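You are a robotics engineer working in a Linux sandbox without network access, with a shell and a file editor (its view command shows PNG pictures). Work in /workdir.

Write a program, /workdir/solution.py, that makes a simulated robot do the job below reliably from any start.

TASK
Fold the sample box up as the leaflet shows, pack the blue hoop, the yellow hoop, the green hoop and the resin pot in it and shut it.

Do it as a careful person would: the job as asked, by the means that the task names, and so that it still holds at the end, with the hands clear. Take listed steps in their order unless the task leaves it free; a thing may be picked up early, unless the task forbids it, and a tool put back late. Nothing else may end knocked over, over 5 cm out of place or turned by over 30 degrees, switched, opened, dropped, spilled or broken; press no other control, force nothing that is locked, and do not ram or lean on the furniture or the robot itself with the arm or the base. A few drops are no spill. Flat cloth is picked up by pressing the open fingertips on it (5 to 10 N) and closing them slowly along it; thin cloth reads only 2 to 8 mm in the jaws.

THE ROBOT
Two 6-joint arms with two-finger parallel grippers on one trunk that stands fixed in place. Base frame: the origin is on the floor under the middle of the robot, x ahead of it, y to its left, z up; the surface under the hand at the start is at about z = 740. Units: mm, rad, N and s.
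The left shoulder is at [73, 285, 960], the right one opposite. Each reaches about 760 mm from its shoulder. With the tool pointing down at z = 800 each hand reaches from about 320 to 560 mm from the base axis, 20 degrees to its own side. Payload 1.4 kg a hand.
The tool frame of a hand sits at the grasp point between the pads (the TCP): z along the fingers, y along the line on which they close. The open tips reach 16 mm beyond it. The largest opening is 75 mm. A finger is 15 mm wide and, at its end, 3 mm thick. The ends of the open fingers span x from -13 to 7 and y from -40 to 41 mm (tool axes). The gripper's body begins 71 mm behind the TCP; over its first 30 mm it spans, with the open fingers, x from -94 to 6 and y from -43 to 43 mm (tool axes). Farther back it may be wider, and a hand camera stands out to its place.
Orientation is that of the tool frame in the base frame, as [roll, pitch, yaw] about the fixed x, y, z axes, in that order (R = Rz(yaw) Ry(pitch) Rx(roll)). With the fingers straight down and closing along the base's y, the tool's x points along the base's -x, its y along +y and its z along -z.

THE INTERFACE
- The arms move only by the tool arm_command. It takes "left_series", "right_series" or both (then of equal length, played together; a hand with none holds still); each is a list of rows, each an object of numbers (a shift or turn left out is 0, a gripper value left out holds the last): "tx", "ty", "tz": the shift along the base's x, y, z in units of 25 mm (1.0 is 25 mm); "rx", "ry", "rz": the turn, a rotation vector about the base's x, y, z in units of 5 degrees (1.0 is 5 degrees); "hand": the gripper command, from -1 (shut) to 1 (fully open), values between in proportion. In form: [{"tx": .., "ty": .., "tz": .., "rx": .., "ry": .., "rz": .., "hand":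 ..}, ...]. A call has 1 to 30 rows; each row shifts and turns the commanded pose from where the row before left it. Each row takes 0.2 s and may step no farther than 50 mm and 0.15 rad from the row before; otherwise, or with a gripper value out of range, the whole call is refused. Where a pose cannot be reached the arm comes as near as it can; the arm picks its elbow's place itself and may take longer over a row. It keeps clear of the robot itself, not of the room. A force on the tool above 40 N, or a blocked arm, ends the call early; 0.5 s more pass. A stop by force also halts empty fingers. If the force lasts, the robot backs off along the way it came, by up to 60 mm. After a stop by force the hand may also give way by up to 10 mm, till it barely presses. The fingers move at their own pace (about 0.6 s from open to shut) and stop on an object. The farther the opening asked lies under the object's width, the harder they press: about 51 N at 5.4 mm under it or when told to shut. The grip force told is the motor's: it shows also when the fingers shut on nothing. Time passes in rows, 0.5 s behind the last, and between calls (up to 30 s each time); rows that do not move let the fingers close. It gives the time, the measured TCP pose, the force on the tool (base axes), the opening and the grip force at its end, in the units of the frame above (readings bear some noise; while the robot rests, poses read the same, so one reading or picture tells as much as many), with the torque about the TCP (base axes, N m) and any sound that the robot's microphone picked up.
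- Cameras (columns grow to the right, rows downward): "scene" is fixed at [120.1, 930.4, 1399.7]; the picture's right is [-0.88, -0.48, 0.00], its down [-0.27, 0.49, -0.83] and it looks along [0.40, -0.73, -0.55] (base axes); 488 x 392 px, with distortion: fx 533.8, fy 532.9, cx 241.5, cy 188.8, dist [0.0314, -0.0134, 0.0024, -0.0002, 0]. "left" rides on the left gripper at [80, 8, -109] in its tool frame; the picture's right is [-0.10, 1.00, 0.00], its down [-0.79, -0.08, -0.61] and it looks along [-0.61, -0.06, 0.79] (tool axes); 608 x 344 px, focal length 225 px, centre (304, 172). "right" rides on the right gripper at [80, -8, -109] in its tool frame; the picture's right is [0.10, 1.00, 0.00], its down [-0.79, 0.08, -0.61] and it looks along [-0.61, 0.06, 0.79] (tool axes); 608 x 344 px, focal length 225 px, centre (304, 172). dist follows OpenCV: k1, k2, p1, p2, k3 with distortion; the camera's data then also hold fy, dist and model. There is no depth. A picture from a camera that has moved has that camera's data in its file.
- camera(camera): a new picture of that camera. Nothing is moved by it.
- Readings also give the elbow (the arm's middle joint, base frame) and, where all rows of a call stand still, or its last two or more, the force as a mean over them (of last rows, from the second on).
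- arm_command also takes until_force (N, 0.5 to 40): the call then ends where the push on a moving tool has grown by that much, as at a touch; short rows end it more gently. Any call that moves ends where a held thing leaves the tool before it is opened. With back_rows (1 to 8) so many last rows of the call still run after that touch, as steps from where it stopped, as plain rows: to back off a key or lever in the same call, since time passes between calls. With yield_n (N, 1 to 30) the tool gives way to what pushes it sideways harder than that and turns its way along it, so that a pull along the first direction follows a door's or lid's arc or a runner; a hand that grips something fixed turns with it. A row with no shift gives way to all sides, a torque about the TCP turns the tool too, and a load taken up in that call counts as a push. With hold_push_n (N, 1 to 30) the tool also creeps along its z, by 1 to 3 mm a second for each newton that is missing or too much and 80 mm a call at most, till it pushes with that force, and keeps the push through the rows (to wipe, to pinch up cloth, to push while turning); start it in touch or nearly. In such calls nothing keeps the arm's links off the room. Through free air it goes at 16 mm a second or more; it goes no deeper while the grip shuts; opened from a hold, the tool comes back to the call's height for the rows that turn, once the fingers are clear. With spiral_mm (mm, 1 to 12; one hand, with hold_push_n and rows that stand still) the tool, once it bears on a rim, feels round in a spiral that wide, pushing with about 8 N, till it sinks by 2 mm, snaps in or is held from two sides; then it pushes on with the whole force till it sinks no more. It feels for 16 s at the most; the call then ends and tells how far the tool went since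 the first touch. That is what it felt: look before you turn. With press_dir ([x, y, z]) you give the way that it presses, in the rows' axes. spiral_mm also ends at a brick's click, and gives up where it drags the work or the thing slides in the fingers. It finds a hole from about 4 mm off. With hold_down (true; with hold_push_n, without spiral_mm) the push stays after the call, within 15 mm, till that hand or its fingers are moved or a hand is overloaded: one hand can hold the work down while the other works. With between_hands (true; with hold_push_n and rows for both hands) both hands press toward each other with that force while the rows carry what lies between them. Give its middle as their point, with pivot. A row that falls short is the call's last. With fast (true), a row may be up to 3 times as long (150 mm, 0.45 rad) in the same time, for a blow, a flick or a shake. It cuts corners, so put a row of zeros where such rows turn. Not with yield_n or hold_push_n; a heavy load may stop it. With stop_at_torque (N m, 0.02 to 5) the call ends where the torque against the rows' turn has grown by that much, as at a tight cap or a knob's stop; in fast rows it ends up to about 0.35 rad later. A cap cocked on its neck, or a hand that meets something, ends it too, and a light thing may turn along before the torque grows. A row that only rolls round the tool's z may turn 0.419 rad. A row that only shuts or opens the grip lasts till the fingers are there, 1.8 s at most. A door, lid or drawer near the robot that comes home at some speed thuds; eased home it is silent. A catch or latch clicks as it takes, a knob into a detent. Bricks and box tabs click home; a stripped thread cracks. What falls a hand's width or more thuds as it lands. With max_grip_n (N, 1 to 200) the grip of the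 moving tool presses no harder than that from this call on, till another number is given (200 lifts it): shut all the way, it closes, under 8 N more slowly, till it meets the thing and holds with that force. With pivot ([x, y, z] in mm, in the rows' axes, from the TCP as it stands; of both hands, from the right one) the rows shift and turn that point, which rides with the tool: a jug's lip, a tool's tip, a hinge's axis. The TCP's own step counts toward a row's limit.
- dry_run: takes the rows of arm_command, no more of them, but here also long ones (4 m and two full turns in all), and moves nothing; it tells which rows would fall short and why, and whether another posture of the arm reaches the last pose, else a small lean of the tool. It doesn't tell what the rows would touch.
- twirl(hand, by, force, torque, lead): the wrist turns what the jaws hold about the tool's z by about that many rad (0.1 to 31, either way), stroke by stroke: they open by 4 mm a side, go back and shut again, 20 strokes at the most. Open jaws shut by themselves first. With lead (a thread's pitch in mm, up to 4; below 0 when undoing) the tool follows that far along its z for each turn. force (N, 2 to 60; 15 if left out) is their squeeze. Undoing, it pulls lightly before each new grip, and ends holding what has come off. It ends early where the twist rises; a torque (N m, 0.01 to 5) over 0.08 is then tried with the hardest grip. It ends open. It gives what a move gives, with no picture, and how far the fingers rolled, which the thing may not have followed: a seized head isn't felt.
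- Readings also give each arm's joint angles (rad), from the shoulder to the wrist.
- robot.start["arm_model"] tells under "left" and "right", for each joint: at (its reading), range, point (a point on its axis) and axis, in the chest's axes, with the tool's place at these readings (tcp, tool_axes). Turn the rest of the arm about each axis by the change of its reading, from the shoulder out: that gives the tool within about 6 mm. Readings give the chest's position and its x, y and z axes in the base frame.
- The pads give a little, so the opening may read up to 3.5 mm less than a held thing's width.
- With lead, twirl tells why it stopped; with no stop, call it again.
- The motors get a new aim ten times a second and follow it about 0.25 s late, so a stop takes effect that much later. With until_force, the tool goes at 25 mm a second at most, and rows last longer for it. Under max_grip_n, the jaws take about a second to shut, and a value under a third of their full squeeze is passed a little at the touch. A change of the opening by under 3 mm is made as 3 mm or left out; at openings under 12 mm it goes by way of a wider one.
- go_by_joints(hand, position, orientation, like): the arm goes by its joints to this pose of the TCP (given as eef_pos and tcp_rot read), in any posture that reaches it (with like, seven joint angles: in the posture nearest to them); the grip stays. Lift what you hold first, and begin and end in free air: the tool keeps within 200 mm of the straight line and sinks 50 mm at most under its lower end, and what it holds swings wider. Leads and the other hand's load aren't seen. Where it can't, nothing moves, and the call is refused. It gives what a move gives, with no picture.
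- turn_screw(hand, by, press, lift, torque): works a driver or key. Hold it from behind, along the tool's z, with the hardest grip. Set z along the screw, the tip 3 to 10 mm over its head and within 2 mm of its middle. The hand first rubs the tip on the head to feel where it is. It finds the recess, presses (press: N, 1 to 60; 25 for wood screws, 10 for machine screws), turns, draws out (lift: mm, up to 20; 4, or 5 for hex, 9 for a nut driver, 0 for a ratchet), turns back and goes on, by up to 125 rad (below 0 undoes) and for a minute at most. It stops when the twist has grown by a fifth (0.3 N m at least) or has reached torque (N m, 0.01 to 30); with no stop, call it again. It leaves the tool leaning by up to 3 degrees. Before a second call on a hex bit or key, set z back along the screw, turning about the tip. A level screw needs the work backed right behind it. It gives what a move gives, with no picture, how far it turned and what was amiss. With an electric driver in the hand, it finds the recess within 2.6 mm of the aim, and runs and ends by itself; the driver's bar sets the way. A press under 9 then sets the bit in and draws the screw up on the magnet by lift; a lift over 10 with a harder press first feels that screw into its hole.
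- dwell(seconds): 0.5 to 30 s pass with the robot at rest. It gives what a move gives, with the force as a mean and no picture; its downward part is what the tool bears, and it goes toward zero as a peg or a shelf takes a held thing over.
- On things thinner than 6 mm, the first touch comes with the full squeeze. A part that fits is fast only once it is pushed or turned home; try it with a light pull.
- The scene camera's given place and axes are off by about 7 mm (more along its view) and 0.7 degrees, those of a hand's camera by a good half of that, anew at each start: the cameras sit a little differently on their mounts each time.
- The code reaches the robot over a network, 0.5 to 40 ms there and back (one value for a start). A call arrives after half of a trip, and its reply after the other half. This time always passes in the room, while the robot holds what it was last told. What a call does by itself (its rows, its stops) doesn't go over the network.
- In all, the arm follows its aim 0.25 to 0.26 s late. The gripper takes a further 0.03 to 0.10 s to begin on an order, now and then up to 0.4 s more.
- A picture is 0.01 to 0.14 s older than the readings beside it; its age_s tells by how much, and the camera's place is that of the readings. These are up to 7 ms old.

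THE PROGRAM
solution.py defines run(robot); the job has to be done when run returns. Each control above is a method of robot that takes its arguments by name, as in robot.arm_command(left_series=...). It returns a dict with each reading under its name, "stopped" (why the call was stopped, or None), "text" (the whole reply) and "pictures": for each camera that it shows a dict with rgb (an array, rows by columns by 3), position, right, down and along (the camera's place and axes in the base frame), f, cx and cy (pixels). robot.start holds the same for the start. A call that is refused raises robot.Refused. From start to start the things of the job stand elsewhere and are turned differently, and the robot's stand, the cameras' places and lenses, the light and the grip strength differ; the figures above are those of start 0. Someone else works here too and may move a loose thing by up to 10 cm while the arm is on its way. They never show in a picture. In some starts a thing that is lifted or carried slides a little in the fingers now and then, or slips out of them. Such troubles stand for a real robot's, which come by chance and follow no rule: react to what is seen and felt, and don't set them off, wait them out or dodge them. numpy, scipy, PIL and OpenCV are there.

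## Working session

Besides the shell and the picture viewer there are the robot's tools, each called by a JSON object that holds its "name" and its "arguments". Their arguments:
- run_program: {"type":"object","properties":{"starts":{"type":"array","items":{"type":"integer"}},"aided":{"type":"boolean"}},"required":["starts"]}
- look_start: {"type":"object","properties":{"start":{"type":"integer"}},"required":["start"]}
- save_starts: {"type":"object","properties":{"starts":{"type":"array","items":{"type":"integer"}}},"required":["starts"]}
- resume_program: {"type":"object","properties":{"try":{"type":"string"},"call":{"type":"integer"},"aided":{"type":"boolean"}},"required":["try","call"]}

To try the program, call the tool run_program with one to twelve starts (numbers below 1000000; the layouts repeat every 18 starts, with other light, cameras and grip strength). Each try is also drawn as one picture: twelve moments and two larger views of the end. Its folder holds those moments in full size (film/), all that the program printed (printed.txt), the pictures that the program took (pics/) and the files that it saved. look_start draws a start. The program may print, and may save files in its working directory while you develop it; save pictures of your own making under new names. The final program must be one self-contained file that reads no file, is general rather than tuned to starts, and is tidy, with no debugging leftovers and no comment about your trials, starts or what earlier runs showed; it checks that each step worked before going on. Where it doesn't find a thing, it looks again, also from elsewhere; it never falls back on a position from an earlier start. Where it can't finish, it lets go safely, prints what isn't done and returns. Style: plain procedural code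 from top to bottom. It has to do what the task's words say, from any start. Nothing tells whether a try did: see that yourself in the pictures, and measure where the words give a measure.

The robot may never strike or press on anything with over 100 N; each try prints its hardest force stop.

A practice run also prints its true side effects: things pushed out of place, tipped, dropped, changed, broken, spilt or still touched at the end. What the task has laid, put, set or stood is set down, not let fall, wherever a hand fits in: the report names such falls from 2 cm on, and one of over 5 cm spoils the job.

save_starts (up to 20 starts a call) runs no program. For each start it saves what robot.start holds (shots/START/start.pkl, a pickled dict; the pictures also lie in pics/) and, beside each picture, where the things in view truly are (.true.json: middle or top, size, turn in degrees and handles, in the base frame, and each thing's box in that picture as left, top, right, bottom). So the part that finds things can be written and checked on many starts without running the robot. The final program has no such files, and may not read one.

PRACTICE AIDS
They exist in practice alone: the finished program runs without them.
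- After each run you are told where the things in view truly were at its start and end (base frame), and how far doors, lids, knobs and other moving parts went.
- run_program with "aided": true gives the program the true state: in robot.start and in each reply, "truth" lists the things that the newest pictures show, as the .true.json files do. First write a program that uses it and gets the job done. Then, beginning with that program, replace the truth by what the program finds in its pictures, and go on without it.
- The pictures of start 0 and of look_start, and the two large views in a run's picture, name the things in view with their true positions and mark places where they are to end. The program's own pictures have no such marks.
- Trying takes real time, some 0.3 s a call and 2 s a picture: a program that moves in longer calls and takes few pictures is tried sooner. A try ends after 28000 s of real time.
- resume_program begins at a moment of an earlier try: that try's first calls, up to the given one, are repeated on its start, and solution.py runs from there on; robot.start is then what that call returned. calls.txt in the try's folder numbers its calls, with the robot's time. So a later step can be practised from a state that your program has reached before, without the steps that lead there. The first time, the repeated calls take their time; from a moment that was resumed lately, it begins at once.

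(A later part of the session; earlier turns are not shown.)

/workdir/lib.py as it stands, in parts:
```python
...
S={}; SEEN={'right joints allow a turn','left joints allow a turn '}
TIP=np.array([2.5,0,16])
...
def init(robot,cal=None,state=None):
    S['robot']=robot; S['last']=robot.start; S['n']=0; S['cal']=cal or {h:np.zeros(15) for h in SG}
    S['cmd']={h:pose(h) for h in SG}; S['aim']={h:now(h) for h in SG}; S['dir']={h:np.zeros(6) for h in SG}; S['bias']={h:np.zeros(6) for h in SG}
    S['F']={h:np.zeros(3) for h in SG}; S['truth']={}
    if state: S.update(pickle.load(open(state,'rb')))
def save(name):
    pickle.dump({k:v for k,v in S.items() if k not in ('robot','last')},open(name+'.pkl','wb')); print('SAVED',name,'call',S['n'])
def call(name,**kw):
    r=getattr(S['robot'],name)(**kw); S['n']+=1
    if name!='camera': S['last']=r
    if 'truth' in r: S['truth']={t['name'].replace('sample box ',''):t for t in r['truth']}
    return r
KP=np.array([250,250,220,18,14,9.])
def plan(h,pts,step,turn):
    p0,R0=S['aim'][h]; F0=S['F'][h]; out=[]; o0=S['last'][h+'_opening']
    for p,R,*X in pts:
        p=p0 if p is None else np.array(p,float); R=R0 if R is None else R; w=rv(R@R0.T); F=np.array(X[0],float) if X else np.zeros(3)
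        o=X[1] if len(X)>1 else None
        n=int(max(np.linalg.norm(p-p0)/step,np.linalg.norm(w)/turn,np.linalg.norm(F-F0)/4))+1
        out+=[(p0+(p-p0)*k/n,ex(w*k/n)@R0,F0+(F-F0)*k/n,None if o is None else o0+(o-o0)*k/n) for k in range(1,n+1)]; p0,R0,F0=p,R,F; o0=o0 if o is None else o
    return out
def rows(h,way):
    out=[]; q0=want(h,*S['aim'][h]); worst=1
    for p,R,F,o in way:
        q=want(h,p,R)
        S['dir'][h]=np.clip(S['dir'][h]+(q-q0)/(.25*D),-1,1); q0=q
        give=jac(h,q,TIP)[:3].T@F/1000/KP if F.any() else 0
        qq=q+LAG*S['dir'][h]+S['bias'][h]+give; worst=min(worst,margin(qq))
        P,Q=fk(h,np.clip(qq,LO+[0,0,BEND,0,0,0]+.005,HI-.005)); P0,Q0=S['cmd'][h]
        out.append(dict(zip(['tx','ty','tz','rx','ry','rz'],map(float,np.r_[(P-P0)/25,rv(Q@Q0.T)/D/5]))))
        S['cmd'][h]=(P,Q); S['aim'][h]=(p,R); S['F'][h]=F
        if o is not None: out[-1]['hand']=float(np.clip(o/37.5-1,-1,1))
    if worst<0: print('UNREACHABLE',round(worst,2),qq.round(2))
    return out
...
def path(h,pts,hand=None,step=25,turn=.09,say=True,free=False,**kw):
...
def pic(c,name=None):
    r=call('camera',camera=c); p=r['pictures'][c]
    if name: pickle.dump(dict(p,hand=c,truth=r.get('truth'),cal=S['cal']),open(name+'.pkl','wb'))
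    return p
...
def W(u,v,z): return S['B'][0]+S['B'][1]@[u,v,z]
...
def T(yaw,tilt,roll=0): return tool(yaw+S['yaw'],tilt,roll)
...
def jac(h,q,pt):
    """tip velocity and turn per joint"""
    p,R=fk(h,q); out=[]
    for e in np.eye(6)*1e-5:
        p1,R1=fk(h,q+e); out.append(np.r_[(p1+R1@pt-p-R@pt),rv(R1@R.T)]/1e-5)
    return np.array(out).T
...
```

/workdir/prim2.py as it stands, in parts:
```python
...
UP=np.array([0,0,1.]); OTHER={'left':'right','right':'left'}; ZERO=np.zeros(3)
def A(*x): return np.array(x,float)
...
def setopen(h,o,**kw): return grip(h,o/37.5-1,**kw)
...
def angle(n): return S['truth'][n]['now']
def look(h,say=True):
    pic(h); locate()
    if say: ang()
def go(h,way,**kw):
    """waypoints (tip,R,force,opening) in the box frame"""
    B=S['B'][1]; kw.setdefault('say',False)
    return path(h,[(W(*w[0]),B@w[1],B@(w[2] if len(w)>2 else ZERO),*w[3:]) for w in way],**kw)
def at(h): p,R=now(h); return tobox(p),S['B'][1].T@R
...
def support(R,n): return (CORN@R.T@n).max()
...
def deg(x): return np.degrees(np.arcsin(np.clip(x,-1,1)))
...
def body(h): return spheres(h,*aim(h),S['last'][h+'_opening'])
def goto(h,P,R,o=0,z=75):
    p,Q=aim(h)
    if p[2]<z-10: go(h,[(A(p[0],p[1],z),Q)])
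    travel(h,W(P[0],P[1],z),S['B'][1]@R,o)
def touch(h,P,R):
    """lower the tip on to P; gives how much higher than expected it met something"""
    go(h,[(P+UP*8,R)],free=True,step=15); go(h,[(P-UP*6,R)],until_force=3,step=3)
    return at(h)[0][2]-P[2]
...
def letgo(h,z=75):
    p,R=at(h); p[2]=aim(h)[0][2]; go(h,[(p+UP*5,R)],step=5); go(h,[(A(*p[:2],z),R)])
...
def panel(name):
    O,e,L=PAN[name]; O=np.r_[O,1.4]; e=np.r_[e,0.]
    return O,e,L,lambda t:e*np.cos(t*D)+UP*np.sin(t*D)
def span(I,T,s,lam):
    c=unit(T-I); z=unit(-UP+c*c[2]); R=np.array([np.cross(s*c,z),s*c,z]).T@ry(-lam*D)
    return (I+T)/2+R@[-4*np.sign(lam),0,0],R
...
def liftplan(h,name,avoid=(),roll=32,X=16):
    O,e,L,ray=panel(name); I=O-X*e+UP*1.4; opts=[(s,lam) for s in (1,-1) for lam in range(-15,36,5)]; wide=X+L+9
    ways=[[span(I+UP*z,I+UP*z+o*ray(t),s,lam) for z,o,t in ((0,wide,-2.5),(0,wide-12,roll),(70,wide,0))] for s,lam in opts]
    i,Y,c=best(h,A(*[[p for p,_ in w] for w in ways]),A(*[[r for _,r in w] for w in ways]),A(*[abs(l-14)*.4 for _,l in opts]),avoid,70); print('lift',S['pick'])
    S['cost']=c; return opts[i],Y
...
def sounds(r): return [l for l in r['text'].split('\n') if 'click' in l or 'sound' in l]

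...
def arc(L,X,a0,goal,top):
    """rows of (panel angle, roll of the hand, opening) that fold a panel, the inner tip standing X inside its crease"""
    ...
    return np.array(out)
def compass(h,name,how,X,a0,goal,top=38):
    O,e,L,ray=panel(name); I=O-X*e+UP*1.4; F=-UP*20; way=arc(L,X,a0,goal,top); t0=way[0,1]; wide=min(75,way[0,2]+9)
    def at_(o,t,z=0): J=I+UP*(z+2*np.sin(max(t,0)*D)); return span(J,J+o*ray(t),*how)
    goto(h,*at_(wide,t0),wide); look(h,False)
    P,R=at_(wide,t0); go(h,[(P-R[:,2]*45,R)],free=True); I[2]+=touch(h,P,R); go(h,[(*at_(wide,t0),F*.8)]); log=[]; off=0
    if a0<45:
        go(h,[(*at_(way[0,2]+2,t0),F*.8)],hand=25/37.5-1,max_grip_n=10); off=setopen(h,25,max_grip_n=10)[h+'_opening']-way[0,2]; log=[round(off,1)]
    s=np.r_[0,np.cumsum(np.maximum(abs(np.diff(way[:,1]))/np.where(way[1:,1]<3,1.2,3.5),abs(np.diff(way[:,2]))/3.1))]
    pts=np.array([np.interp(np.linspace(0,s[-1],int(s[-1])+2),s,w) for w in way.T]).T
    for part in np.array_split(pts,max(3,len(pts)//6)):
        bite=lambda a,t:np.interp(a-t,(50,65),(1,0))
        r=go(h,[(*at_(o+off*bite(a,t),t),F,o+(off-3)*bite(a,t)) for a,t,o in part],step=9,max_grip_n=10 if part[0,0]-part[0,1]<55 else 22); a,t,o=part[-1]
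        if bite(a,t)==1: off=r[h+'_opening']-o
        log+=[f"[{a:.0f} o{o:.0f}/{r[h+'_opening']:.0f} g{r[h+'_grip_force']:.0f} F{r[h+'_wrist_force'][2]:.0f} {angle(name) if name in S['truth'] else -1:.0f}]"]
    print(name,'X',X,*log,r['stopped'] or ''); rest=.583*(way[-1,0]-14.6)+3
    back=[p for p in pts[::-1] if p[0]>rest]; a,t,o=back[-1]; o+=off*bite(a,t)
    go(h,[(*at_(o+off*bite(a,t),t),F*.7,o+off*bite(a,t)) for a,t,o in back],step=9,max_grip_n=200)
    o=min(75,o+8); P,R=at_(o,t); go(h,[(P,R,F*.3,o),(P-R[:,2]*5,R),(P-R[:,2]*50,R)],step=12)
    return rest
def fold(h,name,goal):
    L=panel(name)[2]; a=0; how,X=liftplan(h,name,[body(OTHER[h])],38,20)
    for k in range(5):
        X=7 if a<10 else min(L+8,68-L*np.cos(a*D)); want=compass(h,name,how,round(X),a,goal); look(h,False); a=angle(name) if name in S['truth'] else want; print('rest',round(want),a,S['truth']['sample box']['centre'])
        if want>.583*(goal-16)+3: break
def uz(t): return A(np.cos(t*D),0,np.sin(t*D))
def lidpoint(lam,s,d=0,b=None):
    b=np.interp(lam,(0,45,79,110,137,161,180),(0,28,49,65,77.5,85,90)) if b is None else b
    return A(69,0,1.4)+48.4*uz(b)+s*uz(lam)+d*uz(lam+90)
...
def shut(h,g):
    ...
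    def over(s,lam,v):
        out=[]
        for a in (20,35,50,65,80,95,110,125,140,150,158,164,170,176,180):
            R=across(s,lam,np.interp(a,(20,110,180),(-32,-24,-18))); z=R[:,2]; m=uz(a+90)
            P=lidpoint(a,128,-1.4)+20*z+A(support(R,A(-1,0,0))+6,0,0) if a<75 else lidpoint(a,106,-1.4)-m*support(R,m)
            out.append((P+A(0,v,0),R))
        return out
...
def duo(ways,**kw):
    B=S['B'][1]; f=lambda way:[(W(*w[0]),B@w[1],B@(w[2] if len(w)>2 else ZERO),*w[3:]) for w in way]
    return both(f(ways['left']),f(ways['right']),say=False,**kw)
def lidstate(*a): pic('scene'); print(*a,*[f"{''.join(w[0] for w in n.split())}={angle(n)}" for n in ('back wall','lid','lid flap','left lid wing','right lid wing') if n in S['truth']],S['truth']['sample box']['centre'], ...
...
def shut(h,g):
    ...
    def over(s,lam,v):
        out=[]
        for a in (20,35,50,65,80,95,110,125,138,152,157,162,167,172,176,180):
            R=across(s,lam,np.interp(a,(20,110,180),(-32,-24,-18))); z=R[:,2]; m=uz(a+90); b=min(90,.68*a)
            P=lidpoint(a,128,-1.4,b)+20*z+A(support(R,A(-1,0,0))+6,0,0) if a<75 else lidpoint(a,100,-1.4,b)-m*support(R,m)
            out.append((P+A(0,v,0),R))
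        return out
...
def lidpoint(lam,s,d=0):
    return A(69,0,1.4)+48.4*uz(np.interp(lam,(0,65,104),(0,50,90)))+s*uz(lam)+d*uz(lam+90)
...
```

{"name": "resume_program", "arguments": {"try": "059_start0", "call": 469, "aided": true}}

```text
start 0: the program ran to its end; ended at 850 s after 44 calls; force stops 1, the hardest at 42 N; side effects: sample box lid is still touched; picture: runs/060_start0/film.png
truly, at the start (base frame, mm): sample box middle [375.0, 17.0, 741.0], turned -80.0 degrees; blue hoop middle [428.0, -212.0, 758.0], turned 169.0 degrees; sample box inside top [377.0, 17.0, 743.0], turned -80.0 degrees; yellow hoop middle [350.0, -197.0, 758.0], turned 169.0 degrees; green hoop middle [413.0, -295.0, 758.0], turned 169.0 degrees; resin pot middle [334.0, -280.0, 759.0], turned 169.0 degrees; sample box front wall middle [283.0, 1.0, 741.0], turned to -0.0 degrees (shut 90.0, open 0.0); sample box wall top middle [256.0, -3.0, 741.0], turned to -0.0 degrees (shut 90.0, open 0.0); sample box inner wall middle [230.0, -8.0, 741.0], turned to -0.0 degrees (shut 90.0, open 0.0); sample box left front ear middle [263.0, 110.0, 741.0], turned to -0.0 degrees (shut 90.0, open 0.0); sample box right front ear middle [300.0, -108.0, 741.0], turned to -0.0 degrees (shut 90.0, open 0.0); sample board middle [381.0, -246.0, 744.0], turned 169.0 degrees; sample box left side middle [357.0, 126.0, 741.0], turned to 0.0 degrees (shut 90.0, open 0.0); sample box right side middle [394.0, -92.0, 741.0], turned to 0.0 degrees (shut 90.0, open 0.0); sample box back wall middle [467.0, 33.0, 741.0], turned to -0.0 degrees (shut 90.0, open 0.0); sample box left back ear middle [448.0, 141.0, 741.0], turned to 0.0 degrees (shut 90.0, open 0.0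)
truly, at the end (base frame, mm): sample box middle [384.0, -109.0, 751.0], turned -6.0 degrees; blue hoop middle [420.0, -227.0, 758.0], turned 174.0 degrees; sample box inside top [385.0, -108.0, 753.0], turned -6.0 degrees; yellow hoop middle [340.0, -217.0, 758.0], turned 173.0 degrees; green hoop middle [410.0, -310.0, 758.0], turned 174.0 degrees; resin pot middle [331.0, -301.0, 759.0], turned 173.0 degrees; sample box lid middle [391.0, -51.0, 870.0], turned to 26.7 degrees (shut 90.0, open 0.0); sample box wall top middle [377.0, -181.0, 789.0], turned to 89.2 degrees (shut 90.0, open 0.0); sample box back wall middle [392.0, -37.0, 785.0], turned to 71.8 degrees (shut 90.0, open 0.0); sample box inner wall middle [377.0, -174.0, 767.0], turned to 90.0 degrees (shut 90.0, open 0.0); sample box right lid wing middle [474.0, -78.0, 868.0], turned to 76.9 degrees (shut 90.0, open 0.0); sample box lid flap middle [387.0, -88.0, 938.0], turned to 54.2 degrees (shut 90.0, open 0.0); sample box front wall middle [377.0, -181.0, 765.0], turned to 89.4 degrees (shut 90.0, open 0.0); sample box left lid wing middle [303.0, -60.0, 868.0], turned to 76.7 degrees (shut 90.0, open 0.0); sample box right back ear middle [451.0, -54.0, 785.0], turned to 88.2 degrees (shut 90.0, open 0.0); sample box left back ear middle [332.0, -41.0, 785.0], turned to 88.2 degrees (shut 90.0, open 0.0)
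truly, parts that move: sample box front wall turns from 90 (shut) to 0 (open) degrees: -0 at the start, -0 to 90 on the way, 89.4 at the end; sample box wall top turns from 90 (shut) to 0 (open) degrees: -0 at the start, -0 to 89.2 on the way, 89.2 at the end; sample box inner wall turns from 90 (shut) to 0 (open) degrees: -0 at the start, -0 to 90 on the way, 90 at the end; sample box left front ear turns from 90 (shut) to 0 (open) degrees: -0 at the start, -0 to -0 on the way, -0 at the end; sample box right front ear turns from 90 (shut) to 0 (open) degrees: -0 at the start, -0 to -0 on the way, -0 at the end; sample box left side turns from 90 (shut) to 0 (open) degrees: 0 at the start, 0 to 89.2 on the way, 89.2 at the end; sample box right side turns from 90 (shut) to 0 (open) degrees: 0 at the start, 0 to 89.2 on the way, 89 at the end; sample box back wall turns from 90 (shut) to 0 (open) degrees: -0 at the start, -0 to 90.8 on the way, 71.8 at the end
(1, 0, 0) r cost 0 m 0.64 gap 77 z [45.  0.] cam 90
(1, -20, 70) l cost 63 m 0.03 gap 59 z [-34. -20.] cam 102
(1, 0, 0) l cost 0 m 0.41 gap 52 z [-32.   0.] cam 90
-3.4439722795062835
2.2
top l=14.0 lf=55.6 llw=80.9 rlw=81.7 [395.0, -30.0, 742.0] 1.0 0
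[229.5  -0.   97.1]
rest l=0.2 lf=54.2 llw=80.9 [393.0, -30.0, 741.0] 2.0 0
SAVED under call 485
110 bw=90.5 l=16.9 lf=54.1 llw=80.9 rlw=81.7 [393.0, -30.0, 742.0] 2.0 0
140 bw=90.6 l=41.7 lf=54.1 llw=80.6 rlw=81.3 [393.0, -30.0, 741.0] 2.0 0
SAVED over call 489
free bw=90.6 l=41.5 lf=54.0 llw=79.8 rlw=80.4 [394.0, -40.0, 741.0] 1.0 0
152 bw=90.6 l=41.7 lf=54.0 llw=79.1 rlw=79.6 [394.0, -59.0, 741.0] 1.0 0
80 bw=90.6 l=41.7 lf=54.0 llw=78.7 rlw=79.1 [394.0, -59.0, 741.0] 1.0 0
pushed bw=90.5 l=41.7 lf=66.7 llw=78.6 rlw=79.0 [394.0, -59.0, 741.0] 1.0 0
167 bw=90.7 l=41.8 lf=65.2 llw=77.6 rlw=78.0 [394.0, -68.0, 741.0] 1.0 0
out bw=90.8 l=41.7 lf=54.6 llw=77.3 rlw=77.6 [394.0, -68.0, 741.0] 1.0 0
180 bw=90.8 l=41.6 lf=54.2 llw=76.8 rlw=77.1 [392.0, -83.0, 741.0] -2.0 0
TEXT 506 stopped in row 3 (left hand): the force on the tool passed its limit at 42 N (the readings are from after the stop); the commanded pose is now the measured one
10 [] bw=90.8 l=41.2 lf=54.2 llw=76.7 rlw=76.9 [391.0, -90.0, 741.0] -3.0 0
off bw=72.6 l=26.8 lf=54.2 llw=76.7 rlw=76.9 [385.0, -109.0, 751.0] -6.0 8
end bw=71.8 l=26.7 lf=54.2 llw=76.7 rlw=76.9 [384.0, -109.0, 751.0] -6.0 8
```

```bash
cd /workdir && python - <<'EOF'
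s=open('lib.py').read()
s=s.replace("F0=S['F'][h]; out=[]","F0=np.r_[S['F'][h],0,0,0][:6]; out=[]").replace("F=np.array(X[0],float) if X else np.zeros(3)","F=np.r_[X[0],0,0,0][:6] if X else np.zeros(6)")
s=s.replace("np.linalg.norm(F-F0)/4","np.linalg.norm((F-F0)[:3])/4").replace("jac(h,q,TIP)[:3].T@F/1000/KP if F.any()","jac(h,q,TIP).T@F/1000/KP if F.any()")
open('lib.py','w').write(s)
s=open('prim2.py').read()
s=s.replace("return path(h,[(W(*w[0]),B@w[1],B@(w[2] if len(w)>2 else ZERO),*w[3:]) for w in way],**kw)","return path(h,[(W(*w[0]),B@w[1],(np.reshape(w[2] if len(w)>2 else ZERO,(-1,3))@B.T).ravel(),*w[3:]) for w in way],**kw)")
s+='''
def compass(h,name,how,X,a0,goal,top=38):
    O,e,L,ray=panel(name); I=O-X*e+UP*1.4; way=arc(L,X,a0,goal,top); t0=way[0,1]; wide=min(75,way[0,2]+9)
    def at_(o,t,N=0):
        J=I+UP*2*np.sin(max(t,0)*D); P,R=span(J,J+o*ray(t),*how); return P,R,np.r_[-UP*N,np.cross(J-P,-UP*N)*np.interp(t,(-2,4),(.3,1))]
    goto(h,*at_(wide,t0)[:2],wide); look(h,False)
    P,R,_=at_(wide,t0); go(h,[(P-R[:,2]*45,R)],free=True); I[2]+=touch(h,P,R); go(h,[at_(wide,t0,16)]); log=[]; off=0
    if a0<45:
        go(h,[at_(way[0,2]+2,t0,16)],hand=25/37.5-1,max_grip_n=10); off=setopen(h,25,max_grip_n=10)[h+'_opening']-way[0,2]; log=[round(off,1)]
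    s=np.r_[0,np.cumsum(np.maximum(abs(np.diff(way[:,1]))/np.where(way[1:,1]<3,1.2,3.5),abs(np.diff(way[:,2]))/3.1))]
    pts=np.array([np.interp(np.linspace(0,s[-1],int(s[-1])+2),s,w) for w in way.T]).T
    for part in np.array_split(pts,max(3,len(pts)//6)):
        bite=lambda a,t:np.interp(a-t,(50,65),(1,0))
        r=go(h,[(*at_(o+off*bite(a,t),t,22),o+(off-3)*bite(a,t)) for a,t,o in part],step=9,max_grip_n=10 if part[0,0]-part[0,1]<55 else 22); a,t,o=part[-1]
        if bite(a,t)==1: off=r[h+'_opening']-o
        log+=[f"[{a:.0f} t{t:.0f}/{deg(abs(at(h)[1][2,1])):.0f} o{o:.0f}/{r[h+'_opening']:.0f} g{r[h+'_grip_force']:.0f} F{r[h+'_wrist_force'][2]:.0f} {angle(name) if name in S['truth'] else -1:.0f}]"]
    print(name,'X',X,*log,r['stopped'] or ''); rest=.583*(way[-1,0]-14.6)
    back=[p for p in pts[::-1] if p[0]>rest+3]; a,t,o=back[-1]; o+=off*bite(a,t)
    go(h,[(*at_(o+off*bite(a,t),t,14),o+off*bite(a,t)) for a,t,o in back],step=9,max_grip_n=200)
    o=min(75,o+8); P,R,F=at_(o,t,6); go(h,[(P,R,F,o),(P-R[:,2]*5,R),(P-R[:,2]*50,R)],step=12)
    return rest
def fold(h,name,goal,a=0):
    L=panel(name)[2]; how,X=liftplan(h,name,[body(OTHER[h])],38,20)
    for k in range(6):
        X=7 if a<10 else min(L+8,68-L*np.cos(a*D)); want=compass(h,name,how,round(X),a,goal if a>30 else min(goal,82)); look(h,False); a=angle(name) if name in S['truth'] else want; print('rest',round(want),a,S['truth']['sample box']['centre'])
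        if a>.583*(goal-14.6)-4: break
'''
open('prim2.py','w').write(s)
EOF
cat > solution.py <<'EOF'
import sys; sys.path.insert(0,'/workdir')
from prim2 import *
def run(robot):
    init(robot,state='/workdir/runs/059_start0/flap.pkl')
    fold('left','left lid wing',176,81); fold('left','right lid wing',176,81); save('wings')
    shut('left','right',54)
EOF
```

```text
(no output)
```

{"name": "resume_program", "arguments": {"try": "059_start0", "call": 469, "aided": true}}

```text
start 0: the program ran to its end; ended at 899 s after 70 calls; force stops 0; side effects: sample box lid is still touched; picture: runs/061_start0/film.png
truly, at the start (base frame, mm): sample box middle [375.0, 17.0, 741.0], turned -80.0 degrees; blue hoop middle [428.0, -212.0, 758.0], turned 169.0 degrees; sample box inside top [377.0, 17.0, 743.0], turned -80.0 degrees; yellow hoop middle [350.0, -197.0, 758.0], turned 169.0 degrees; green hoop middle [413.0, -295.0, 758.0], turned 169.0 degrees; resin pot middle [334.0, -280.0, 759.0], turned 169.0 degrees; sample box front wall middle [283.0, 1.0, 741.0], turned to -0.0 degrees (shut 90.0, open 0.0); sample box wall top middle [256.0, -3.0, 741.0], turned to -0.0 degrees (shut 90.0, open 0.0); sample box inner wall middle [230.0, -8.0, 741.0], turned to -0.0 degrees (shut 90.0, open 0.0); sample box left front ear middle [263.0, 110.0, 741.0], turned to -0.0 degrees (shut 90.0, open 0.0); sample box right front ear middle [300.0, -108.0, 741.0], turned to -0.0 degrees (shut 90.0, open 0.0); sample board middle [381.0, -246.0, 744.0], turned 169.0 degrees; sample box left side middle [357.0, 126.0, 741.0], turned to 0.0 degrees (shut 90.0, open 0.0); sample box right side middle [394.0, -92.0, 741.0], turned to 0.0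 degrees (shut 90.0, open 0.0); sample box back wall middle [467.0, 33.0, 741.0], turned to -0.0 degrees (shut 90.0, open 0.0); sample box left back ear middle [448.0, 141.0, 741.0], turned to 0.0 degrees (shut 90.0, open 0.0)
truly, at the end (base frame, mm): sample box middle [399.0, -67.0, 741.0], turned 0.0 degrees; blue hoop middle [428.0, -212.0, 758.0], turned 169.0 degrees; sample box inside top [399.0, -65.0, 743.0], turned 0.0 degrees; yellow hoop middle [350.0, -197.0, 758.0], turned 169.0 degrees; green hoop middle [413.0, -295.0, 758.0], turned 169.0 degrees; resin pot middle [334.0, -280.0, 759.0], turned 169.0 degrees; sample box lid middle [399.0, -20.0, 837.0], turned to 58.0 degrees (shut 90.0, open 0.0); sample box lid flap middle [399.0, -76.0, 897.0], turned to 24.1 degrees (shut 90.0, open 0.0); sample box wall top middle [398.0, -133.0, 790.0], turned to 89.2 degrees (shut 90.0, open 0.0); sample box front wall middle [398.0, -136.0, 766.0], turned to 89.4 degrees (shut 90.0, open 0.0); sample box inner wall middle [398.0, -129.0, 766.0], turned to 90.0 degrees (shut 90.0, open 0.0); sample box right lid wing middle [480.0, -36.0, 829.0], turned to 93.8 degrees (shut 90.0, open 0.0); sample box left lid wing middle [319.0, -36.0, 829.0], turned to 95.7 degrees (shut 90.0, open 0.0); sample box back wall middle [399.0, 11.0, 764.0], turned to 69.4 degrees (shut 90.0, open 0.0); sample box right back ear middle [459.0, -1.0, 766.0], turned to 88.0 degrees (shut 90.0, open 0.0); sample box left back ear middle [339.0, 0.0, 766.0], turned to 88.0 degrees (shut 90.0, open 0.0)
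truly, parts that move: sample box front wall turns from 90 (shut) to 0 (open) degrees: -0 at the start, -0 to 90.2 on the way, 89.4 at the end; sample box wall top turns from 90 (shut) to 0 (open) degrees: -0 at the start, -0 to 89.2 on the way, 89.2 at the end; sample box inner wall turns from 90 (shut) to 0 (open) degrees: -0 at the start, -0 to 90 on the way, 90 at the end; sample box left front ear turns from 90 (shut) to 0 (open) degrees: -0 at the start, -0 to -0 on the way, -0 at the end; sample box right front ear turns from 90 (shut) to 0 (open) degrees: -0 at the start, -0 to -0 on the way, -0 at the end; sample box left side turns from 90 (shut) to 0 (open) degrees: 0 at the start, 0 to 89.2 on the way, 89.2 at the end; sample box right side turns from 90 (shut) to 0 (open) degrees: 0 at the start, 0 to 89.2 on the way, 89.2 at the end; sample box back wall turns from 90 (shut) to 0 (open) degrees: -0 at the start, -0 to 90.5 on the way, 69.4 at the end
lift l cost 0 m 0.23 gap 51 z [-15.  -2.] cam -1
left lid wing X 48 [111 t32/32 o49/49 g0 F25 116] [152 t27/27 o27/28 g0 F24 152] [176 t7/8 o18/18 g1 F28 172] 
rest 94 95.9 [394.0, -30.0, 742.0]
lift l cost 0 m 0.42 gap 51 z [-15.   2.] cam 1
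right lid wing X 48 [111 t32/32 o49/49 g0 F25 104] [152 t27/28 o27/27 g0 F24 143] [176 t7/7 o18/18 g0 F26 172] 
rest 94 93.9 [394.0, -30.0, 742.0]
SAVED wings call 495
(1, 0, 0) r cost 0 m 0.64 gap 77 z [45.  0.] cam 90
(1, -20, 70) l cost 63 m 0.03 gap 59 z [-34. -20.] cam 102
(1, 0, 0) l cost 0 m 0.41 gap 52 z [-32.   0.] cam 90
-3.5562254751332603
2.4
top l=13.7 lf=56.2 llw=95.9 rlw=93.9 [395.0, -31.0, 742.0] 1.0 0
[229.5  -0.   97.1]
rest l=0.3 lf=54.2 llw=95.9 [393.0, -30.0, 741.0] 2.0 0
SAVED under call 511
110 bw=90.5 l=16.3 lf=54.1 llw=95.9 rlw=93.8 [393.0, -30.0, 742.0] 2.0 0
140 bw=90.5 l=48.5 lf=54.1 llw=95.9 rlw=93.8 [393.0, -30.0, 741.0] 2.0 0
SAVED over call 515
free bw=90.5 l=48.6 lf=54.1 llw=95.9 rlw=93.8 [393.0, -31.0, 741.0] 2.0 0
152 bw=90.5 l=61.0 lf=54.1 llw=95.8 rlw=93.8 [394.0, -31.0, 741.0] 2.0 0
80 bw=90.4 l=62.3 lf=72.1 llw=95.8 rlw=93.8 [395.0, -29.0, 741.0] 1.0 0
pushed bw=90.1 l=63.3 lf=88.0 llw=95.8 rlw=93.8 [395.0, -26.0, 741.0] 1.0 0
167 bw=90.5 l=71.9 lf=83.8 llw=95.8 rlw=93.8 [395.0, -25.0, 741.0] 1.0 0
out bw=90.5 l=77.1 lf=54.5 llw=95.8 rlw=93.8 [395.0, -26.0, 741.0] 1.0 0
180 bw=90.5 l=85.9 lf=30.9 llw=95.8 rlw=93.8 [395.0, -29.0, 741.0] 1.0 0
10 [] bw=90.5 l=88.1 lf=2.9 llw=95.8 rlw=93.8 [395.0, -29.0, 741.0] 1.0 0
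off bw=75.3 l=58.2 lf=24.1 llw=95.8 rlw=93.8 [399.0, -54.0, 741.0] 0.0 0
end bw=69.4 l=58.0 lf=24.1 llw=95.7 rlw=93.8 [399.0, -67.0, 741.0] 0.0 0
```

```bash
cd /workdir && cat >> prim2.py <<'EOF'
def tuck(h,g,hw,sw,phi=54):
    R=hw[0][1]; v=hw[0][0][1]
    def flap(a,f,y,back=0):
        m=uz(a+f+90); return lidpoint(a,128+back)+y/np.sin(f*D)*uz(a+f)-m*(1.4+support(R,m))+A(0,v,0),R,uz(25)*(f-phi)*.065
    push=[flap(152,f,26) for f in (phi,70,85,100,116)]; down=[flap(157,115,24),flap(162,114,22),flap(167,112,20)]
    go(g,[(at(g)[0]+UP*5,R),(hw[0][0]+A(-35,0,25),R),flap(152,phi,27,25)],step=10); lidstate('free')
    go(h,sw[9:10],step=8); go(g,push[:1],step=8); lidstate(152)
    duo({h:[(*sw[9],-w[2]) for w in push[1:]],g:push[1:]},step=12); lidstate('pushed'); pic(g)
    duo({h:[(*a,-w[2]) for a,w in zip(sw[10:13],down)],g:down},step=12); lidstate(167); pic(g)
    P=down[-1][0]; duo({h:[sw[12]]*3,g:[(P+A(-9,0,1),R),(P+A(-18,0,3),R),(P+A(-45,0,35),R)]},step=12); lidstate('out')
    go(h,sw[13:],step=4); lidstate(180)
    for f in (10,): r=go(h,[(*sw[-1],-UP*f)]); lidstate(f,sounds(r))
    letgo(h,120); lidstate('off'); call('dwell',seconds=10); pic(g); lidstate('end')
EOF
cat > solution.py <<'EOF'
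import sys; sys.path.insert(0,'/workdir')
from prim2 import *
def run(robot):
    init(robot,state='/workdir/runs/061_start0/over.pkl')
    tuck('left','right',*S['ways'])
EOF
```

```text
(no output)
```

{"name": "resume_program", "arguments": {"try": "061_start0", "call": 515, "aided": true}}

```text
start 0: the program ran to its end; ended at 897 s after 23 calls; force stops 0; side effects: sample box lid is still touched; picture: runs/062_start0/film.png
truly, at the start (base frame, mm): sample box middle [375.0, 17.0, 741.0], turned -80.0 degrees; blue hoop middle [428.0, -212.0, 758.0], turned 169.0 degrees; sample box inside top [377.0, 17.0, 743.0], turned -80.0 degrees; yellow hoop middle [350.0, -197.0, 758.0], turned 169.0 degrees; green hoop middle [413.0, -295.0, 758.0], turned 169.0 degrees; resin pot middle [334.0, -280.0, 759.0], turned 169.0 degrees; sample box front wall middle [283.0, 1.0, 741.0], turned to -0.0 degrees (shut 90.0, open 0.0); sample box wall top middle [256.0, -3.0, 741.0], turned to -0.0 degrees (shut 90.0, open 0.0); sample box inner wall middle [230.0, -8.0, 741.0], turned to -0.0 degrees (shut 90.0, open 0.0); sample box left front ear middle [263.0, 110.0, 741.0], turned to -0.0 degrees (shut 90.0, open 0.0); sample box right front ear middle [300.0, -108.0, 741.0], turned to -0.0 degrees (shut 90.0, open 0.0); sample board middle [381.0, -246.0, 744.0], turned 169.0 degrees; sample box left side middle [357.0, 126.0, 741.0], turned to 0.0 degrees (shut 90.0, open 0.0); sample box right side middle [394.0, -92.0, 741.0], turned to 0.0 degrees (shut 90.0, open 0.0); sample box back wall middle [467.0, 33.0, 741.0], turned to -0.0 degrees (shut 90.0, open 0.0); sample box left back ear middle [448.0, 141.0, 741.0], turned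 to 0.0 degrees (shut 90.0, open 0.0)
truly, at the end (base frame, mm): sample box middle [397.0, -56.0, 741.0], turned 0.0 degrees; blue hoop middle [428.0, -212.0, 758.0], turned 169.0 degrees; sample box inside top [397.0, -54.0, 743.0], turned 0.0 degrees; yellow hoop middle [350.0, -197.0, 758.0], turned 169.0 degrees; resin pot middle [334.0, -280.0, 759.0], turned 169.0 degrees; sample box lid middle [397.0, -16.0, 835.0], turned to 58.0 degrees (shut 90.0, open 0.0); sample box lid flap middle [397.0, -76.0, 891.0], turned to 23.3 degrees (shut 90.0, open 0.0); sample box wall top middle [397.0, -122.0, 790.0], turned to 89.2 degrees (shut 90.0, open 0.0); sample box front wall middle [397.0, -125.0, 766.0], turned to 89.4 degrees (shut 90.0, open 0.0); sample box inner wall middle [397.0, -118.0, 766.0], turned to 90.0 degrees (shut 90.0, open 0.0); sample box right lid wing middle [478.0, -32.0, 826.0], turned to 93.8 degrees (shut 90.0, open 0.0); sample box left lid wing middle [317.0, -31.0, 826.0], turned to 95.6 degrees (shut 90.0, open 0.0); sample box back wall middle [398.0, 20.0, 765.0], turned to 73.8 degrees (shut 90.0, open 0.0); sample box right back ear middle [457.0, 10.0, 766.0], turned to 88.4 degrees (shut 90.0, open 0.0); sample box left back ear middle [338.0, 11.0, 766.0], turned to 88.4 degrees (shut 90.0, open 0.0); sample box right side middle [484.0, -56.0, 766.0], turned to 89.2 degrees (shut 90.0, open 0.0)
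truly, parts that move: sample box front wall turns from 90 (shut) to 0 (open) degrees: -0 at the start, -0 to 90.2 on the way, 89.4 at the end; sample box wall top turns from 90 (shut) to 0 (open) degrees: -0 at the start, -0 to 89.2 on the way, 89.2 at the end; sample box inner wall turns from 90 (shut) to 0 (open) degrees: -0 at the start, -0 to 90 on the way, 90 at the end; sample box left front ear turns from 90 (shut) to 0 (open) degrees: -0 at the start, -0 to -0 on the way, -0 at the end; sample box right front ear turns from 90 (shut) to 0 (open) degrees: -0 at the start, -0 to -0 on the way, -0 at the end; sample box left side turns from 90 (shut) to 0 (open) degrees: 0 at the start, 0 to 89.2 on the way, 89.2 at the end; sample box right side turns from 90 (shut) to 0 (open) degrees: 0 at the start, 0 to 89.2 on the way, 89.2 at the end; sample box back wall turns from 90 (shut) to 0 (open) degrees: -0 at the start, -0 to 90.5 on the way, 73.8 at the end
free bw=90.5 l=48.6 lf=54.1 llw=95.9 rlw=93.8 [393.0, -30.0, 741.0] 2.0 0
152 bw=90.5 l=61.1 lf=54.6 llw=95.8 rlw=93.8 [394.0, -31.0, 741.0] 2.0 0
pushed bw=90.4 l=65.2 lf=90.5 llw=95.8 rlw=93.8 [395.0, -20.0, 741.0] 1.0 0
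167 bw=87.9 l=76.0 lf=77.4 llw=95.8 rlw=93.8 [395.0, -18.0, 741.0] 1.0 0
out bw=90.5 l=77.8 lf=54.5 llw=95.8 rlw=93.8 [395.0, -19.0, 741.0] 1.0 0
180 bw=90.5 l=86.0 lf=29.7 llw=95.8 rlw=93.8 [395.0, -19.0, 741.0] 1.0 0
10 [] bw=90.4 l=88.2 lf=1.9 llw=95.8 rlw=93.8 [395.0, -19.0, 741.0] 1.0 0
off bw=78.7 l=59.3 lf=23.3 llw=95.8 rlw=93.8 [398.0, -42.0, 741.0] 0.0 0
end bw=73.8 l=58.0 lf=23.3 llw=95.6 rlw=93.8 [397.0, -56.0, 741.0] 0.0 0
```

```bash
cd /workdir && ls runs/062_start0/pics | grep png | tr '\n' ' ' && cat > sheet.py <<'EOF'
import sys,glob,cv2,numpy as np
d=sorted(glob.glob(f'/workdir/runs/{sys.argv[1]}*'))[0]; cols=int(sys.argv[2]); ims=[]
for n in sys.argv[3:]:
    f=sorted(glob.glob(f'{d}/pics/*{n}*.png'))[0]; im=cv2.imread(f)
    im=cv2.resize(im[60:258,138:488],(608,344),interpolation=cv2.INTER_CUBIC) if 'scene' in f else im[::-1,::-1]
    im=(255*(im/255)**.75).astype('u1'); cv2.putText(im,f.split('/')[-1][:-4],(5,20),0,.7,(0,0,255),2); ims.append(im)
while len(ims)%cols: ims.append(ims[0]*0)
cv2.imwrite('/workdir/v/a.png',np.vstack([np.hstack(ims[r:r+cols]) for r in range(0,len(ims),cols)]))
EOF
python sheet.py 062 2 $(ls runs/062_start0/pics | grep right.png | head -2 | sed 's/.png//')
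```

```text
586_scene.png 588_scene.png 591_scene.png 593_scene.png 594_right.png 596_scene.png 597_right.png 599_scene.png 601_scene.png 603_scene.png 606_scene.png 608_right.png 609_scene.png 
```

View /workdir/v/a.png

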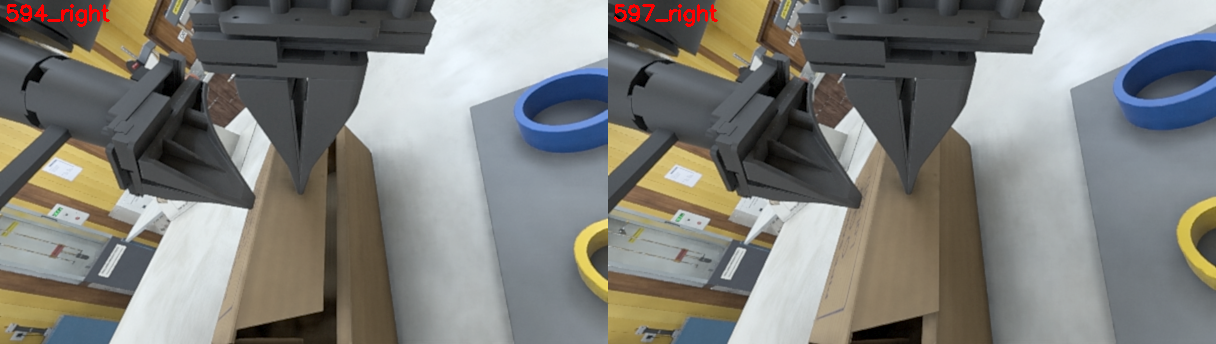

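```bash
cd /workdir && cat >> prim2.py <<'EOF'
def tuck(h,g,hw,sw,phi=54):
    R=hw[0][1]; v=hw[0][0][1]; Q=sw[9][1]
    def flap(a,f,back=0):
        m=uz(a+f+90); return lidpoint(a,128)+27*uz(a+f)-m*(1.4+back+support(R,m))+A(0,v,0),R,uz(a-180)*(f-phi)*.04
    go(g,[(at(g)[0]+UP*5,R),(hw[0][0]+A(-35,0,25),R),(flap(150,phi,10)[0]+A(-25,0,0),R)],step=10); lidstate('free')
    go(h,sw[9:10],step=8); go(g,[flap(150,phi,10),flap(152,phi+5),flap(156,phi+8)],step=6); lidstate(156)
    stop=A(70.4+support(Q,A(-1,0,0)),sw[9][0][1],39)
    go(h,[(sw[9][0]+UP*8,Q),(A(92,stop[1],75),Q),(stop+A(12,0,0),Q)]); go(h,[(stop-A(2,0,0),Q)],step=4); lidstate('stop')
    push=[flap(156,f) for f in (70,80,90,100,112)]; down=[flap(160,110),flap(163,108),flap(166,106)]
    duo({h:[(stop-A(2,0,0),Q,-w[2]) for w in push],g:push},step=12); lidstate('pushed'); pic(g)
    duo({h:[(stop-A(2,0,0),Q,-w[2]) for w in down],g:down},step=12); lidstate(166); pic(g)
    P=down[-1][0]; duo({h:[(stop-A(2,0,0),Q)]*3,g:[(P+A(-9,0,1),R),(P+A(-18,0,3),R),(P+A(-45,0,35),R)]},step=12); lidstate('out')
    go(h,[(stop+A(12,0,0),Q),(A(92,stop[1],85),Q),(sw[9][0]+UP*8,Q)]); lidstate('alone')
    go(h,sw[11:],step=5); lidstate(180)
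    for f in (10,): r=go(h,[(*sw[-1],-UP*f)]); lidstate(f,sounds(r))
    letgo(h,120); lidstate('off'); call('dwell',seconds=10); pic(g); lidstate('end')
EOF
```

```text
(no output)
```

{"name": "resume_program", "arguments": {"try": "061_start0", "call": 515, "aided": true}}

```text
start 0: the program ran to its end; ended at 906 s after 28 calls; force stops 0; side effects: sample box lid is still touched; picture: runs/063_start0/film.png
truly, at the start (base frame, mm): sample box middle [375.0, 17.0, 741.0], turned -80.0 degrees; blue hoop middle [428.0, -212.0, 758.0], turned 169.0 degrees; sample box inside top [377.0, 17.0, 743.0], turned -80.0 degrees; yellow hoop middle [350.0, -197.0, 758.0], turned 169.0 degrees; green hoop middle [413.0, -295.0, 758.0], turned 169.0 degrees; resin pot middle [334.0, -280.0, 759.0], turned 169.0 degrees; sample box front wall middle [283.0, 1.0, 741.0], turned to -0.0 degrees (shut 90.0, open 0.0); sample box wall top middle [256.0, -3.0, 741.0], turned to -0.0 degrees (shut 90.0, open 0.0); sample box inner wall middle [230.0, -8.0, 741.0], turned to -0.0 degrees (shut 90.0, open 0.0); sample box left front ear middle [263.0, 110.0, 741.0], turned to -0.0 degrees (shut 90.0, open 0.0); sample box right front ear middle [300.0, -108.0, 741.0], turned to -0.0 degrees (shut 90.0, open 0.0); sample board middle [381.0, -246.0, 744.0], turned 169.0 degrees; sample box left side middle [357.0, 126.0, 741.0], turned to 0.0 degrees (shut 90.0, open 0.0); sample box right side middle [394.0, -92.0, 741.0], turned to 0.0 degrees (shut 90.0, open 0.0); sample box back wall middle [467.0, 33.0, 741.0], turned to -0.0 degrees (shut 90.0, open 0.0); sample box left back ear middle [448.0, 141.0, 741.0], turned to 0.0 degrees (shut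 90.0, open 0.0)
truly, at the end (base frame, mm): sample box middle [391.0, -94.0, 754.0], turned -9.0 degrees; blue hoop middle [426.0, -215.0, 758.0], turned 171.0 degrees; sample box inside top [392.0, -93.0, 756.0], turned -9.0 degrees; yellow hoop middle [347.0, -202.0, 758.0], turned 171.0 degrees; green hoop middle [413.0, -298.0, 758.0], turned 171.0 degrees; resin pot middle [334.0, -285.0, 759.0], turned 171.0 degrees; sample box lid middle [398.0, -47.0, 870.0], turned to 41.6 degrees (shut 90.0, open 0.0); sample box wall top middle [380.0, -167.0, 789.0], turned to 89.2 degrees (shut 90.0, open 0.0); sample box inner wall middle [381.0, -159.0, 767.0], turned to 90.0 degrees (shut 90.0, open 0.0); sample box front wall middle [380.0, -166.0, 765.0], turned to 89.4 degrees (shut 90.0, open 0.0); sample box back wall middle [402.0, -22.0, 791.0], turned to 66.6 degrees (shut 90.0, open 0.0); sample box left lid wing middle [316.0, -52.0, 864.0], turned to 94.5 degrees (shut 90.0, open 0.0); sample box lid flap middle [391.0, -97.0, 930.0], turned to 48.6 degrees (shut 90.0, open 0.0); sample box right lid wing middle [476.0, -76.0, 864.0], turned to 92.3 degrees (shut 90.0, open 0.0); sample box left back ear middle [341.0, -25.0, 791.0], turned to 87.8 degrees (shut 90.0, open 0.0); sample box right back ear middle [460.0, -43.0, 791.0], turned to 88.0 degrees (shut 90.0, open 0.0)
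truly, parts that move: sample box front wall turns from 90 (shut) to 0 (open) degrees: -0 at the start, -0 to 89.6 on the way, 89.4 at the end; sample box wall top turns from 90 (shut) to 0 (open) degrees: -0 at the start, -0 to 89.2 on the way, 89.2 at the end; sample box inner wall turns from 90 (shut) to 0 (open) degrees: -0 at the start, -0 to 90 on the way, 90 at the end; sample box left front ear turns from 90 (shut) to 0 (open) degrees: -0 at the start, -0 to -0 on the way, -0 at the end; sample box right front ear turns from 90 (shut) to 0 (open) degrees: -0 at the start, -0 to -0 on the way, -0 at the end; sample box left side turns from 90 (shut) to 0 (open) degrees: 0 at the start, 0 to 89.2 on the way, 89.2 at the end; sample box right side turns from 90 (shut) to 0 (open) degrees: 0 at the start, 0 to 89.2 on the way, 89.2 at the end; sample box back wall turns from 90 (shut) to 0 (open) degrees: -0 at the start, -0 to 90.5 on the way, 66.6 at the end
free bw=90.5 l=48.7 lf=54.1 llw=95.9 rlw=93.8 [393.0, -30.0, 741.0] 2.0 0
156 bw=90.5 l=64.9 lf=62.6 llw=95.8 rlw=93.8 [394.0, -30.0, 741.0] 2.0 0
stop bw=90.5 l=65.0 lf=62.7 rlw=93.8 [394.0, -30.0, 741.0] 2.0 0
pushed bw=55.8 l=35.0 llw=95.8 rlw=93.8 [394.0, -62.0, 742.0] 1.0 0
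166 bw=55.6 l=35.1 rlw=93.8 [394.0, -62.0, 741.0] 1.0 0
out bw=55.0 l=35.1 lf=54.5 llw=95.8 rlw=93.8 [394.0, -63.0, 741.0] 1.0 0
alone bw=73.6 l=41.5 lf=54.5 llw=95.8 rlw=93.8 [394.0, -87.0, 742.0] -6.0 0
180 bw=81.3 l=61.6 lf=45.0 llw=94.9 rlw=92.8 [394.0, -88.0, 741.0] -6.0 0
10 [] bw=81.9 l=62.2 lf=43.2 llw=94.6 rlw=92.3 [394.0, -88.0, 741.0] -6.0 0
off bw=66.8 l=41.6 lf=48.6 llw=94.5 rlw=92.3 [392.0, -94.0, 756.0] -9.0 12
end bw=66.6 l=41.6 lf=48.6 llw=94.5 rlw=92.3 [391.0, -94.0, 754.0] -9.0 11
```

```bash
cd /workdir && python - <<'EOF'
s=open('prim2.py').read()
i=s.rindex("def tuck(")
t=s[i:]
t=t.replace("""    duo({h:[(stop-A(2,0,0),Q,-w[2]) for w in push],g:push},step=12); lidstate('pushed'); pic(g)""","""    pic(g)
    for w in push: duo({h:[(stop-A(2,0,0),Q,-w[2])],g:[w]},step=12); lidstate(w[0],at(g)[0],at(h)[0]); pic(g)
    return""")
open('prim2.py','w').write(s[:i]+t)
EOF
```

```text
(no output)
```

{"name": "resume_program", "arguments": {"try": "061_start0", "call": 515, "aided": true}}

```text
start 0: the program ran to its end; ended at 886 s after 24 calls; force stops 0; side effects: sample box lid is still touched; picture: runs/064_start0/film.png
truly, at the start (base frame, mm): sample box middle [375.0, 17.0, 741.0], turned -80.0 degrees; blue hoop middle [428.0, -212.0, 758.0], turned 169.0 degrees; sample box inside top [377.0, 17.0, 743.0], turned -80.0 degrees; yellow hoop middle [350.0, -197.0, 758.0], turned 169.0 degrees; green hoop middle [413.0, -295.0, 758.0], turned 169.0 degrees; resin pot middle [334.0, -280.0, 759.0], turned 169.0 degrees; sample box front wall middle [283.0, 1.0, 741.0], turned to -0.0 degrees (shut 90.0, open 0.0); sample box wall top middle [256.0, -3.0, 741.0], turned to -0.0 degrees (shut 90.0, open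 0.0); sample box inner wall middle [230.0, -8.0, 741.0], turned to -0.0 degrees (shut 90.0, open 0.0); sample box left front ear middle [263.0, 110.0, 741.0], turned to -0.0 degrees (shut 90.0, open 0.0); sample box right front ear middle [300.0, -108.0, 741.0], turned to -0.0 degrees (shut 90.0, open 0.0); sample board middle [381.0, -246.0, 744.0], turned 169.0 degrees; sample box left side middle [357.0, 126.0, 741.0], turned to 0.0 degrees (shut 90.0, open 0.0); sample box right side middle [394.0, -92.0, 741.0], turned to 0.0 degrees (shut 90.0, open 0.0); sample box back wall middle [467.0, 33.0, 741.0], turned to -0.0 degrees (shut 90.0, open 0.0); sample box left back ear middle [448.0, 141.0, 741.0], turned to 0.0 degrees (shut 90.0, open 0.0)
truly, at the end (base frame, mm): sample box middle [393.0, -62.0, 741.0], turned 0.0 degrees; blue hoop middle [428.0, -212.0, 758.0], turned 169.0 degrees; sample box inside top [393.0, -60.0, 743.0], turned 0.0 degrees; yellow hoop middle [350.0, -197.0, 758.0], turned 169.0 degrees; green hoop middle [413.0, -295.0, 758.0], turned 169.0 degrees; resin pot middle [334.0, -280.0, 759.0], turned 169.0 degrees; sample box back wall middle [393.0, 21.0, 761.0], turned to 55.2 degrees (shut 90.0, open 0.0); sample box wall top middle [394.0, -128.0, 790.0], turned to 89.2 degrees (shut 90.0, open 0.0); sample box lid middle [392.0, 34.0, 845.0], turned to 35.8 degrees (shut 90.0, open 0.0); sample box inner wall middle [394.0, -124.0, 766.0], turned to 90.0 degrees (shut 90.0, open 0.0); sample box right back ear middle [453.0, 5.0, 766.0], turned to 87.9 degrees (shut 90.0, open 0.0); sample box front wall middle [394.0, -131.0, 766.0], turned to 89.4 degrees (shut 90.0, open 0.0); sample box left back ear middle [333.0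, 5.0, 766.0], turned to 86.8 degrees (shut 90.0, open 0.0); sample box right lid wing middle [473.0, 16.0, 848.0], turned to 93.8 degrees (shut 90.0, open 0.0); sample box right side middle [480.0, -61.0, 766.0], turned to 89.2 degrees (shut 90.0, open 0.0); sample box left lid wing middle [312.0, 15.0, 848.0], turned to 95.8 degrees (shut 90.0, open 0.0)
truly, parts that move: sample box front wall turns from 90 (shut) to 0 (open) degrees: -0 at the start, -0 to 89.6 on the way, 89.4 at the end; sample box wall top turns from 90 (shut) to 0 (open) degrees: -0 at the start, -0 to 89.2 on the way, 89.2 at the end; sample box inner wall turns from 90 (shut) to 0 (open) degrees: -0 at the start, -0 to 90 on the way, 90 at the end; sample box left front ear turns from 90 (shut) to 0 (open) degrees: -0 at the start, -0 to -0 on the way, -0 at the end; sample box right front ear turns from 90 (shut) to 0 (open) degrees: -0 at the start, -0 to -0 on the way, -0 at the end; sample box left side turns from 90 (shut) to 0 (open) degrees: 0 at the start, 0 to 89.2 on the way, 89.2 at the end; sample box right side turns from 90 (shut) to 0 (open) degrees: 0 at the start, 0 to 89.2 on the way, 89.2 at the end; sample box back wall turns from 90 (shut) to 0 (open) degrees: -0 at the start, -0 to 90.5 on the way, 55.2 at the end
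free bw=90.5 l=48.6 lf=54.1 llw=95.9 rlw=93.8 [393.0, -30.0, 741.0] 2.0 0
156 bw=90.5 l=64.8 lf=62.6 llw=95.8 rlw=93.8 [394.0, -30.0, 741.0] 2.0 0
stop bw=90.5 l=64.9 lf=62.7 rlw=93.8 [394.0, -30.0, 741.0] 2.0 0
[-67.7   0.   83.4] [-68.7   0.2  83.1] [71.4 -3.5 37.8] bw=90.5 l=65.7 lf=67.4 llw=95.8 [394.0, -30.0, 741.0] 2.0 0
[-64.5   0.   80.5] [-65.9   0.6  80.2] [71.2 -3.3 38. ] bw=90.5 l=65.8 lf=75.5 llw=95.8 [394.0, -30.0, 741.0] 2.0 0
[-60.8   0.   78.1] [-62.9   0.8  77.4] [70.8 -3.5 38.2] bw=90.5 l=65.9 lf=84.1 llw=95.8 [394.0, -30.0, 741.0] 2.0 0
[-56.8   0.   76.3] [-58.9   0.4  75. ] [71.6 -3.3 38.1] bw=86.5 l=64.9 lf=95.0 llw=95.8 [394.0, -31.0, 742.0] 2.0 0
[-51.6   0.   75. ] [-51.3  -0.7  74.5] [67.2 -3.7 40. ] bw=55.2 l=35.8 lf=54.6 llw=95.8 [393.0, -62.0, 741.0] 0.0 0
```

```bash
cd /workdir && python sheet.py 064 2 $(ls runs/064_start0/pics | grep right.png | head -6 | sed 's/.png//')
```

```text
(no output)
```

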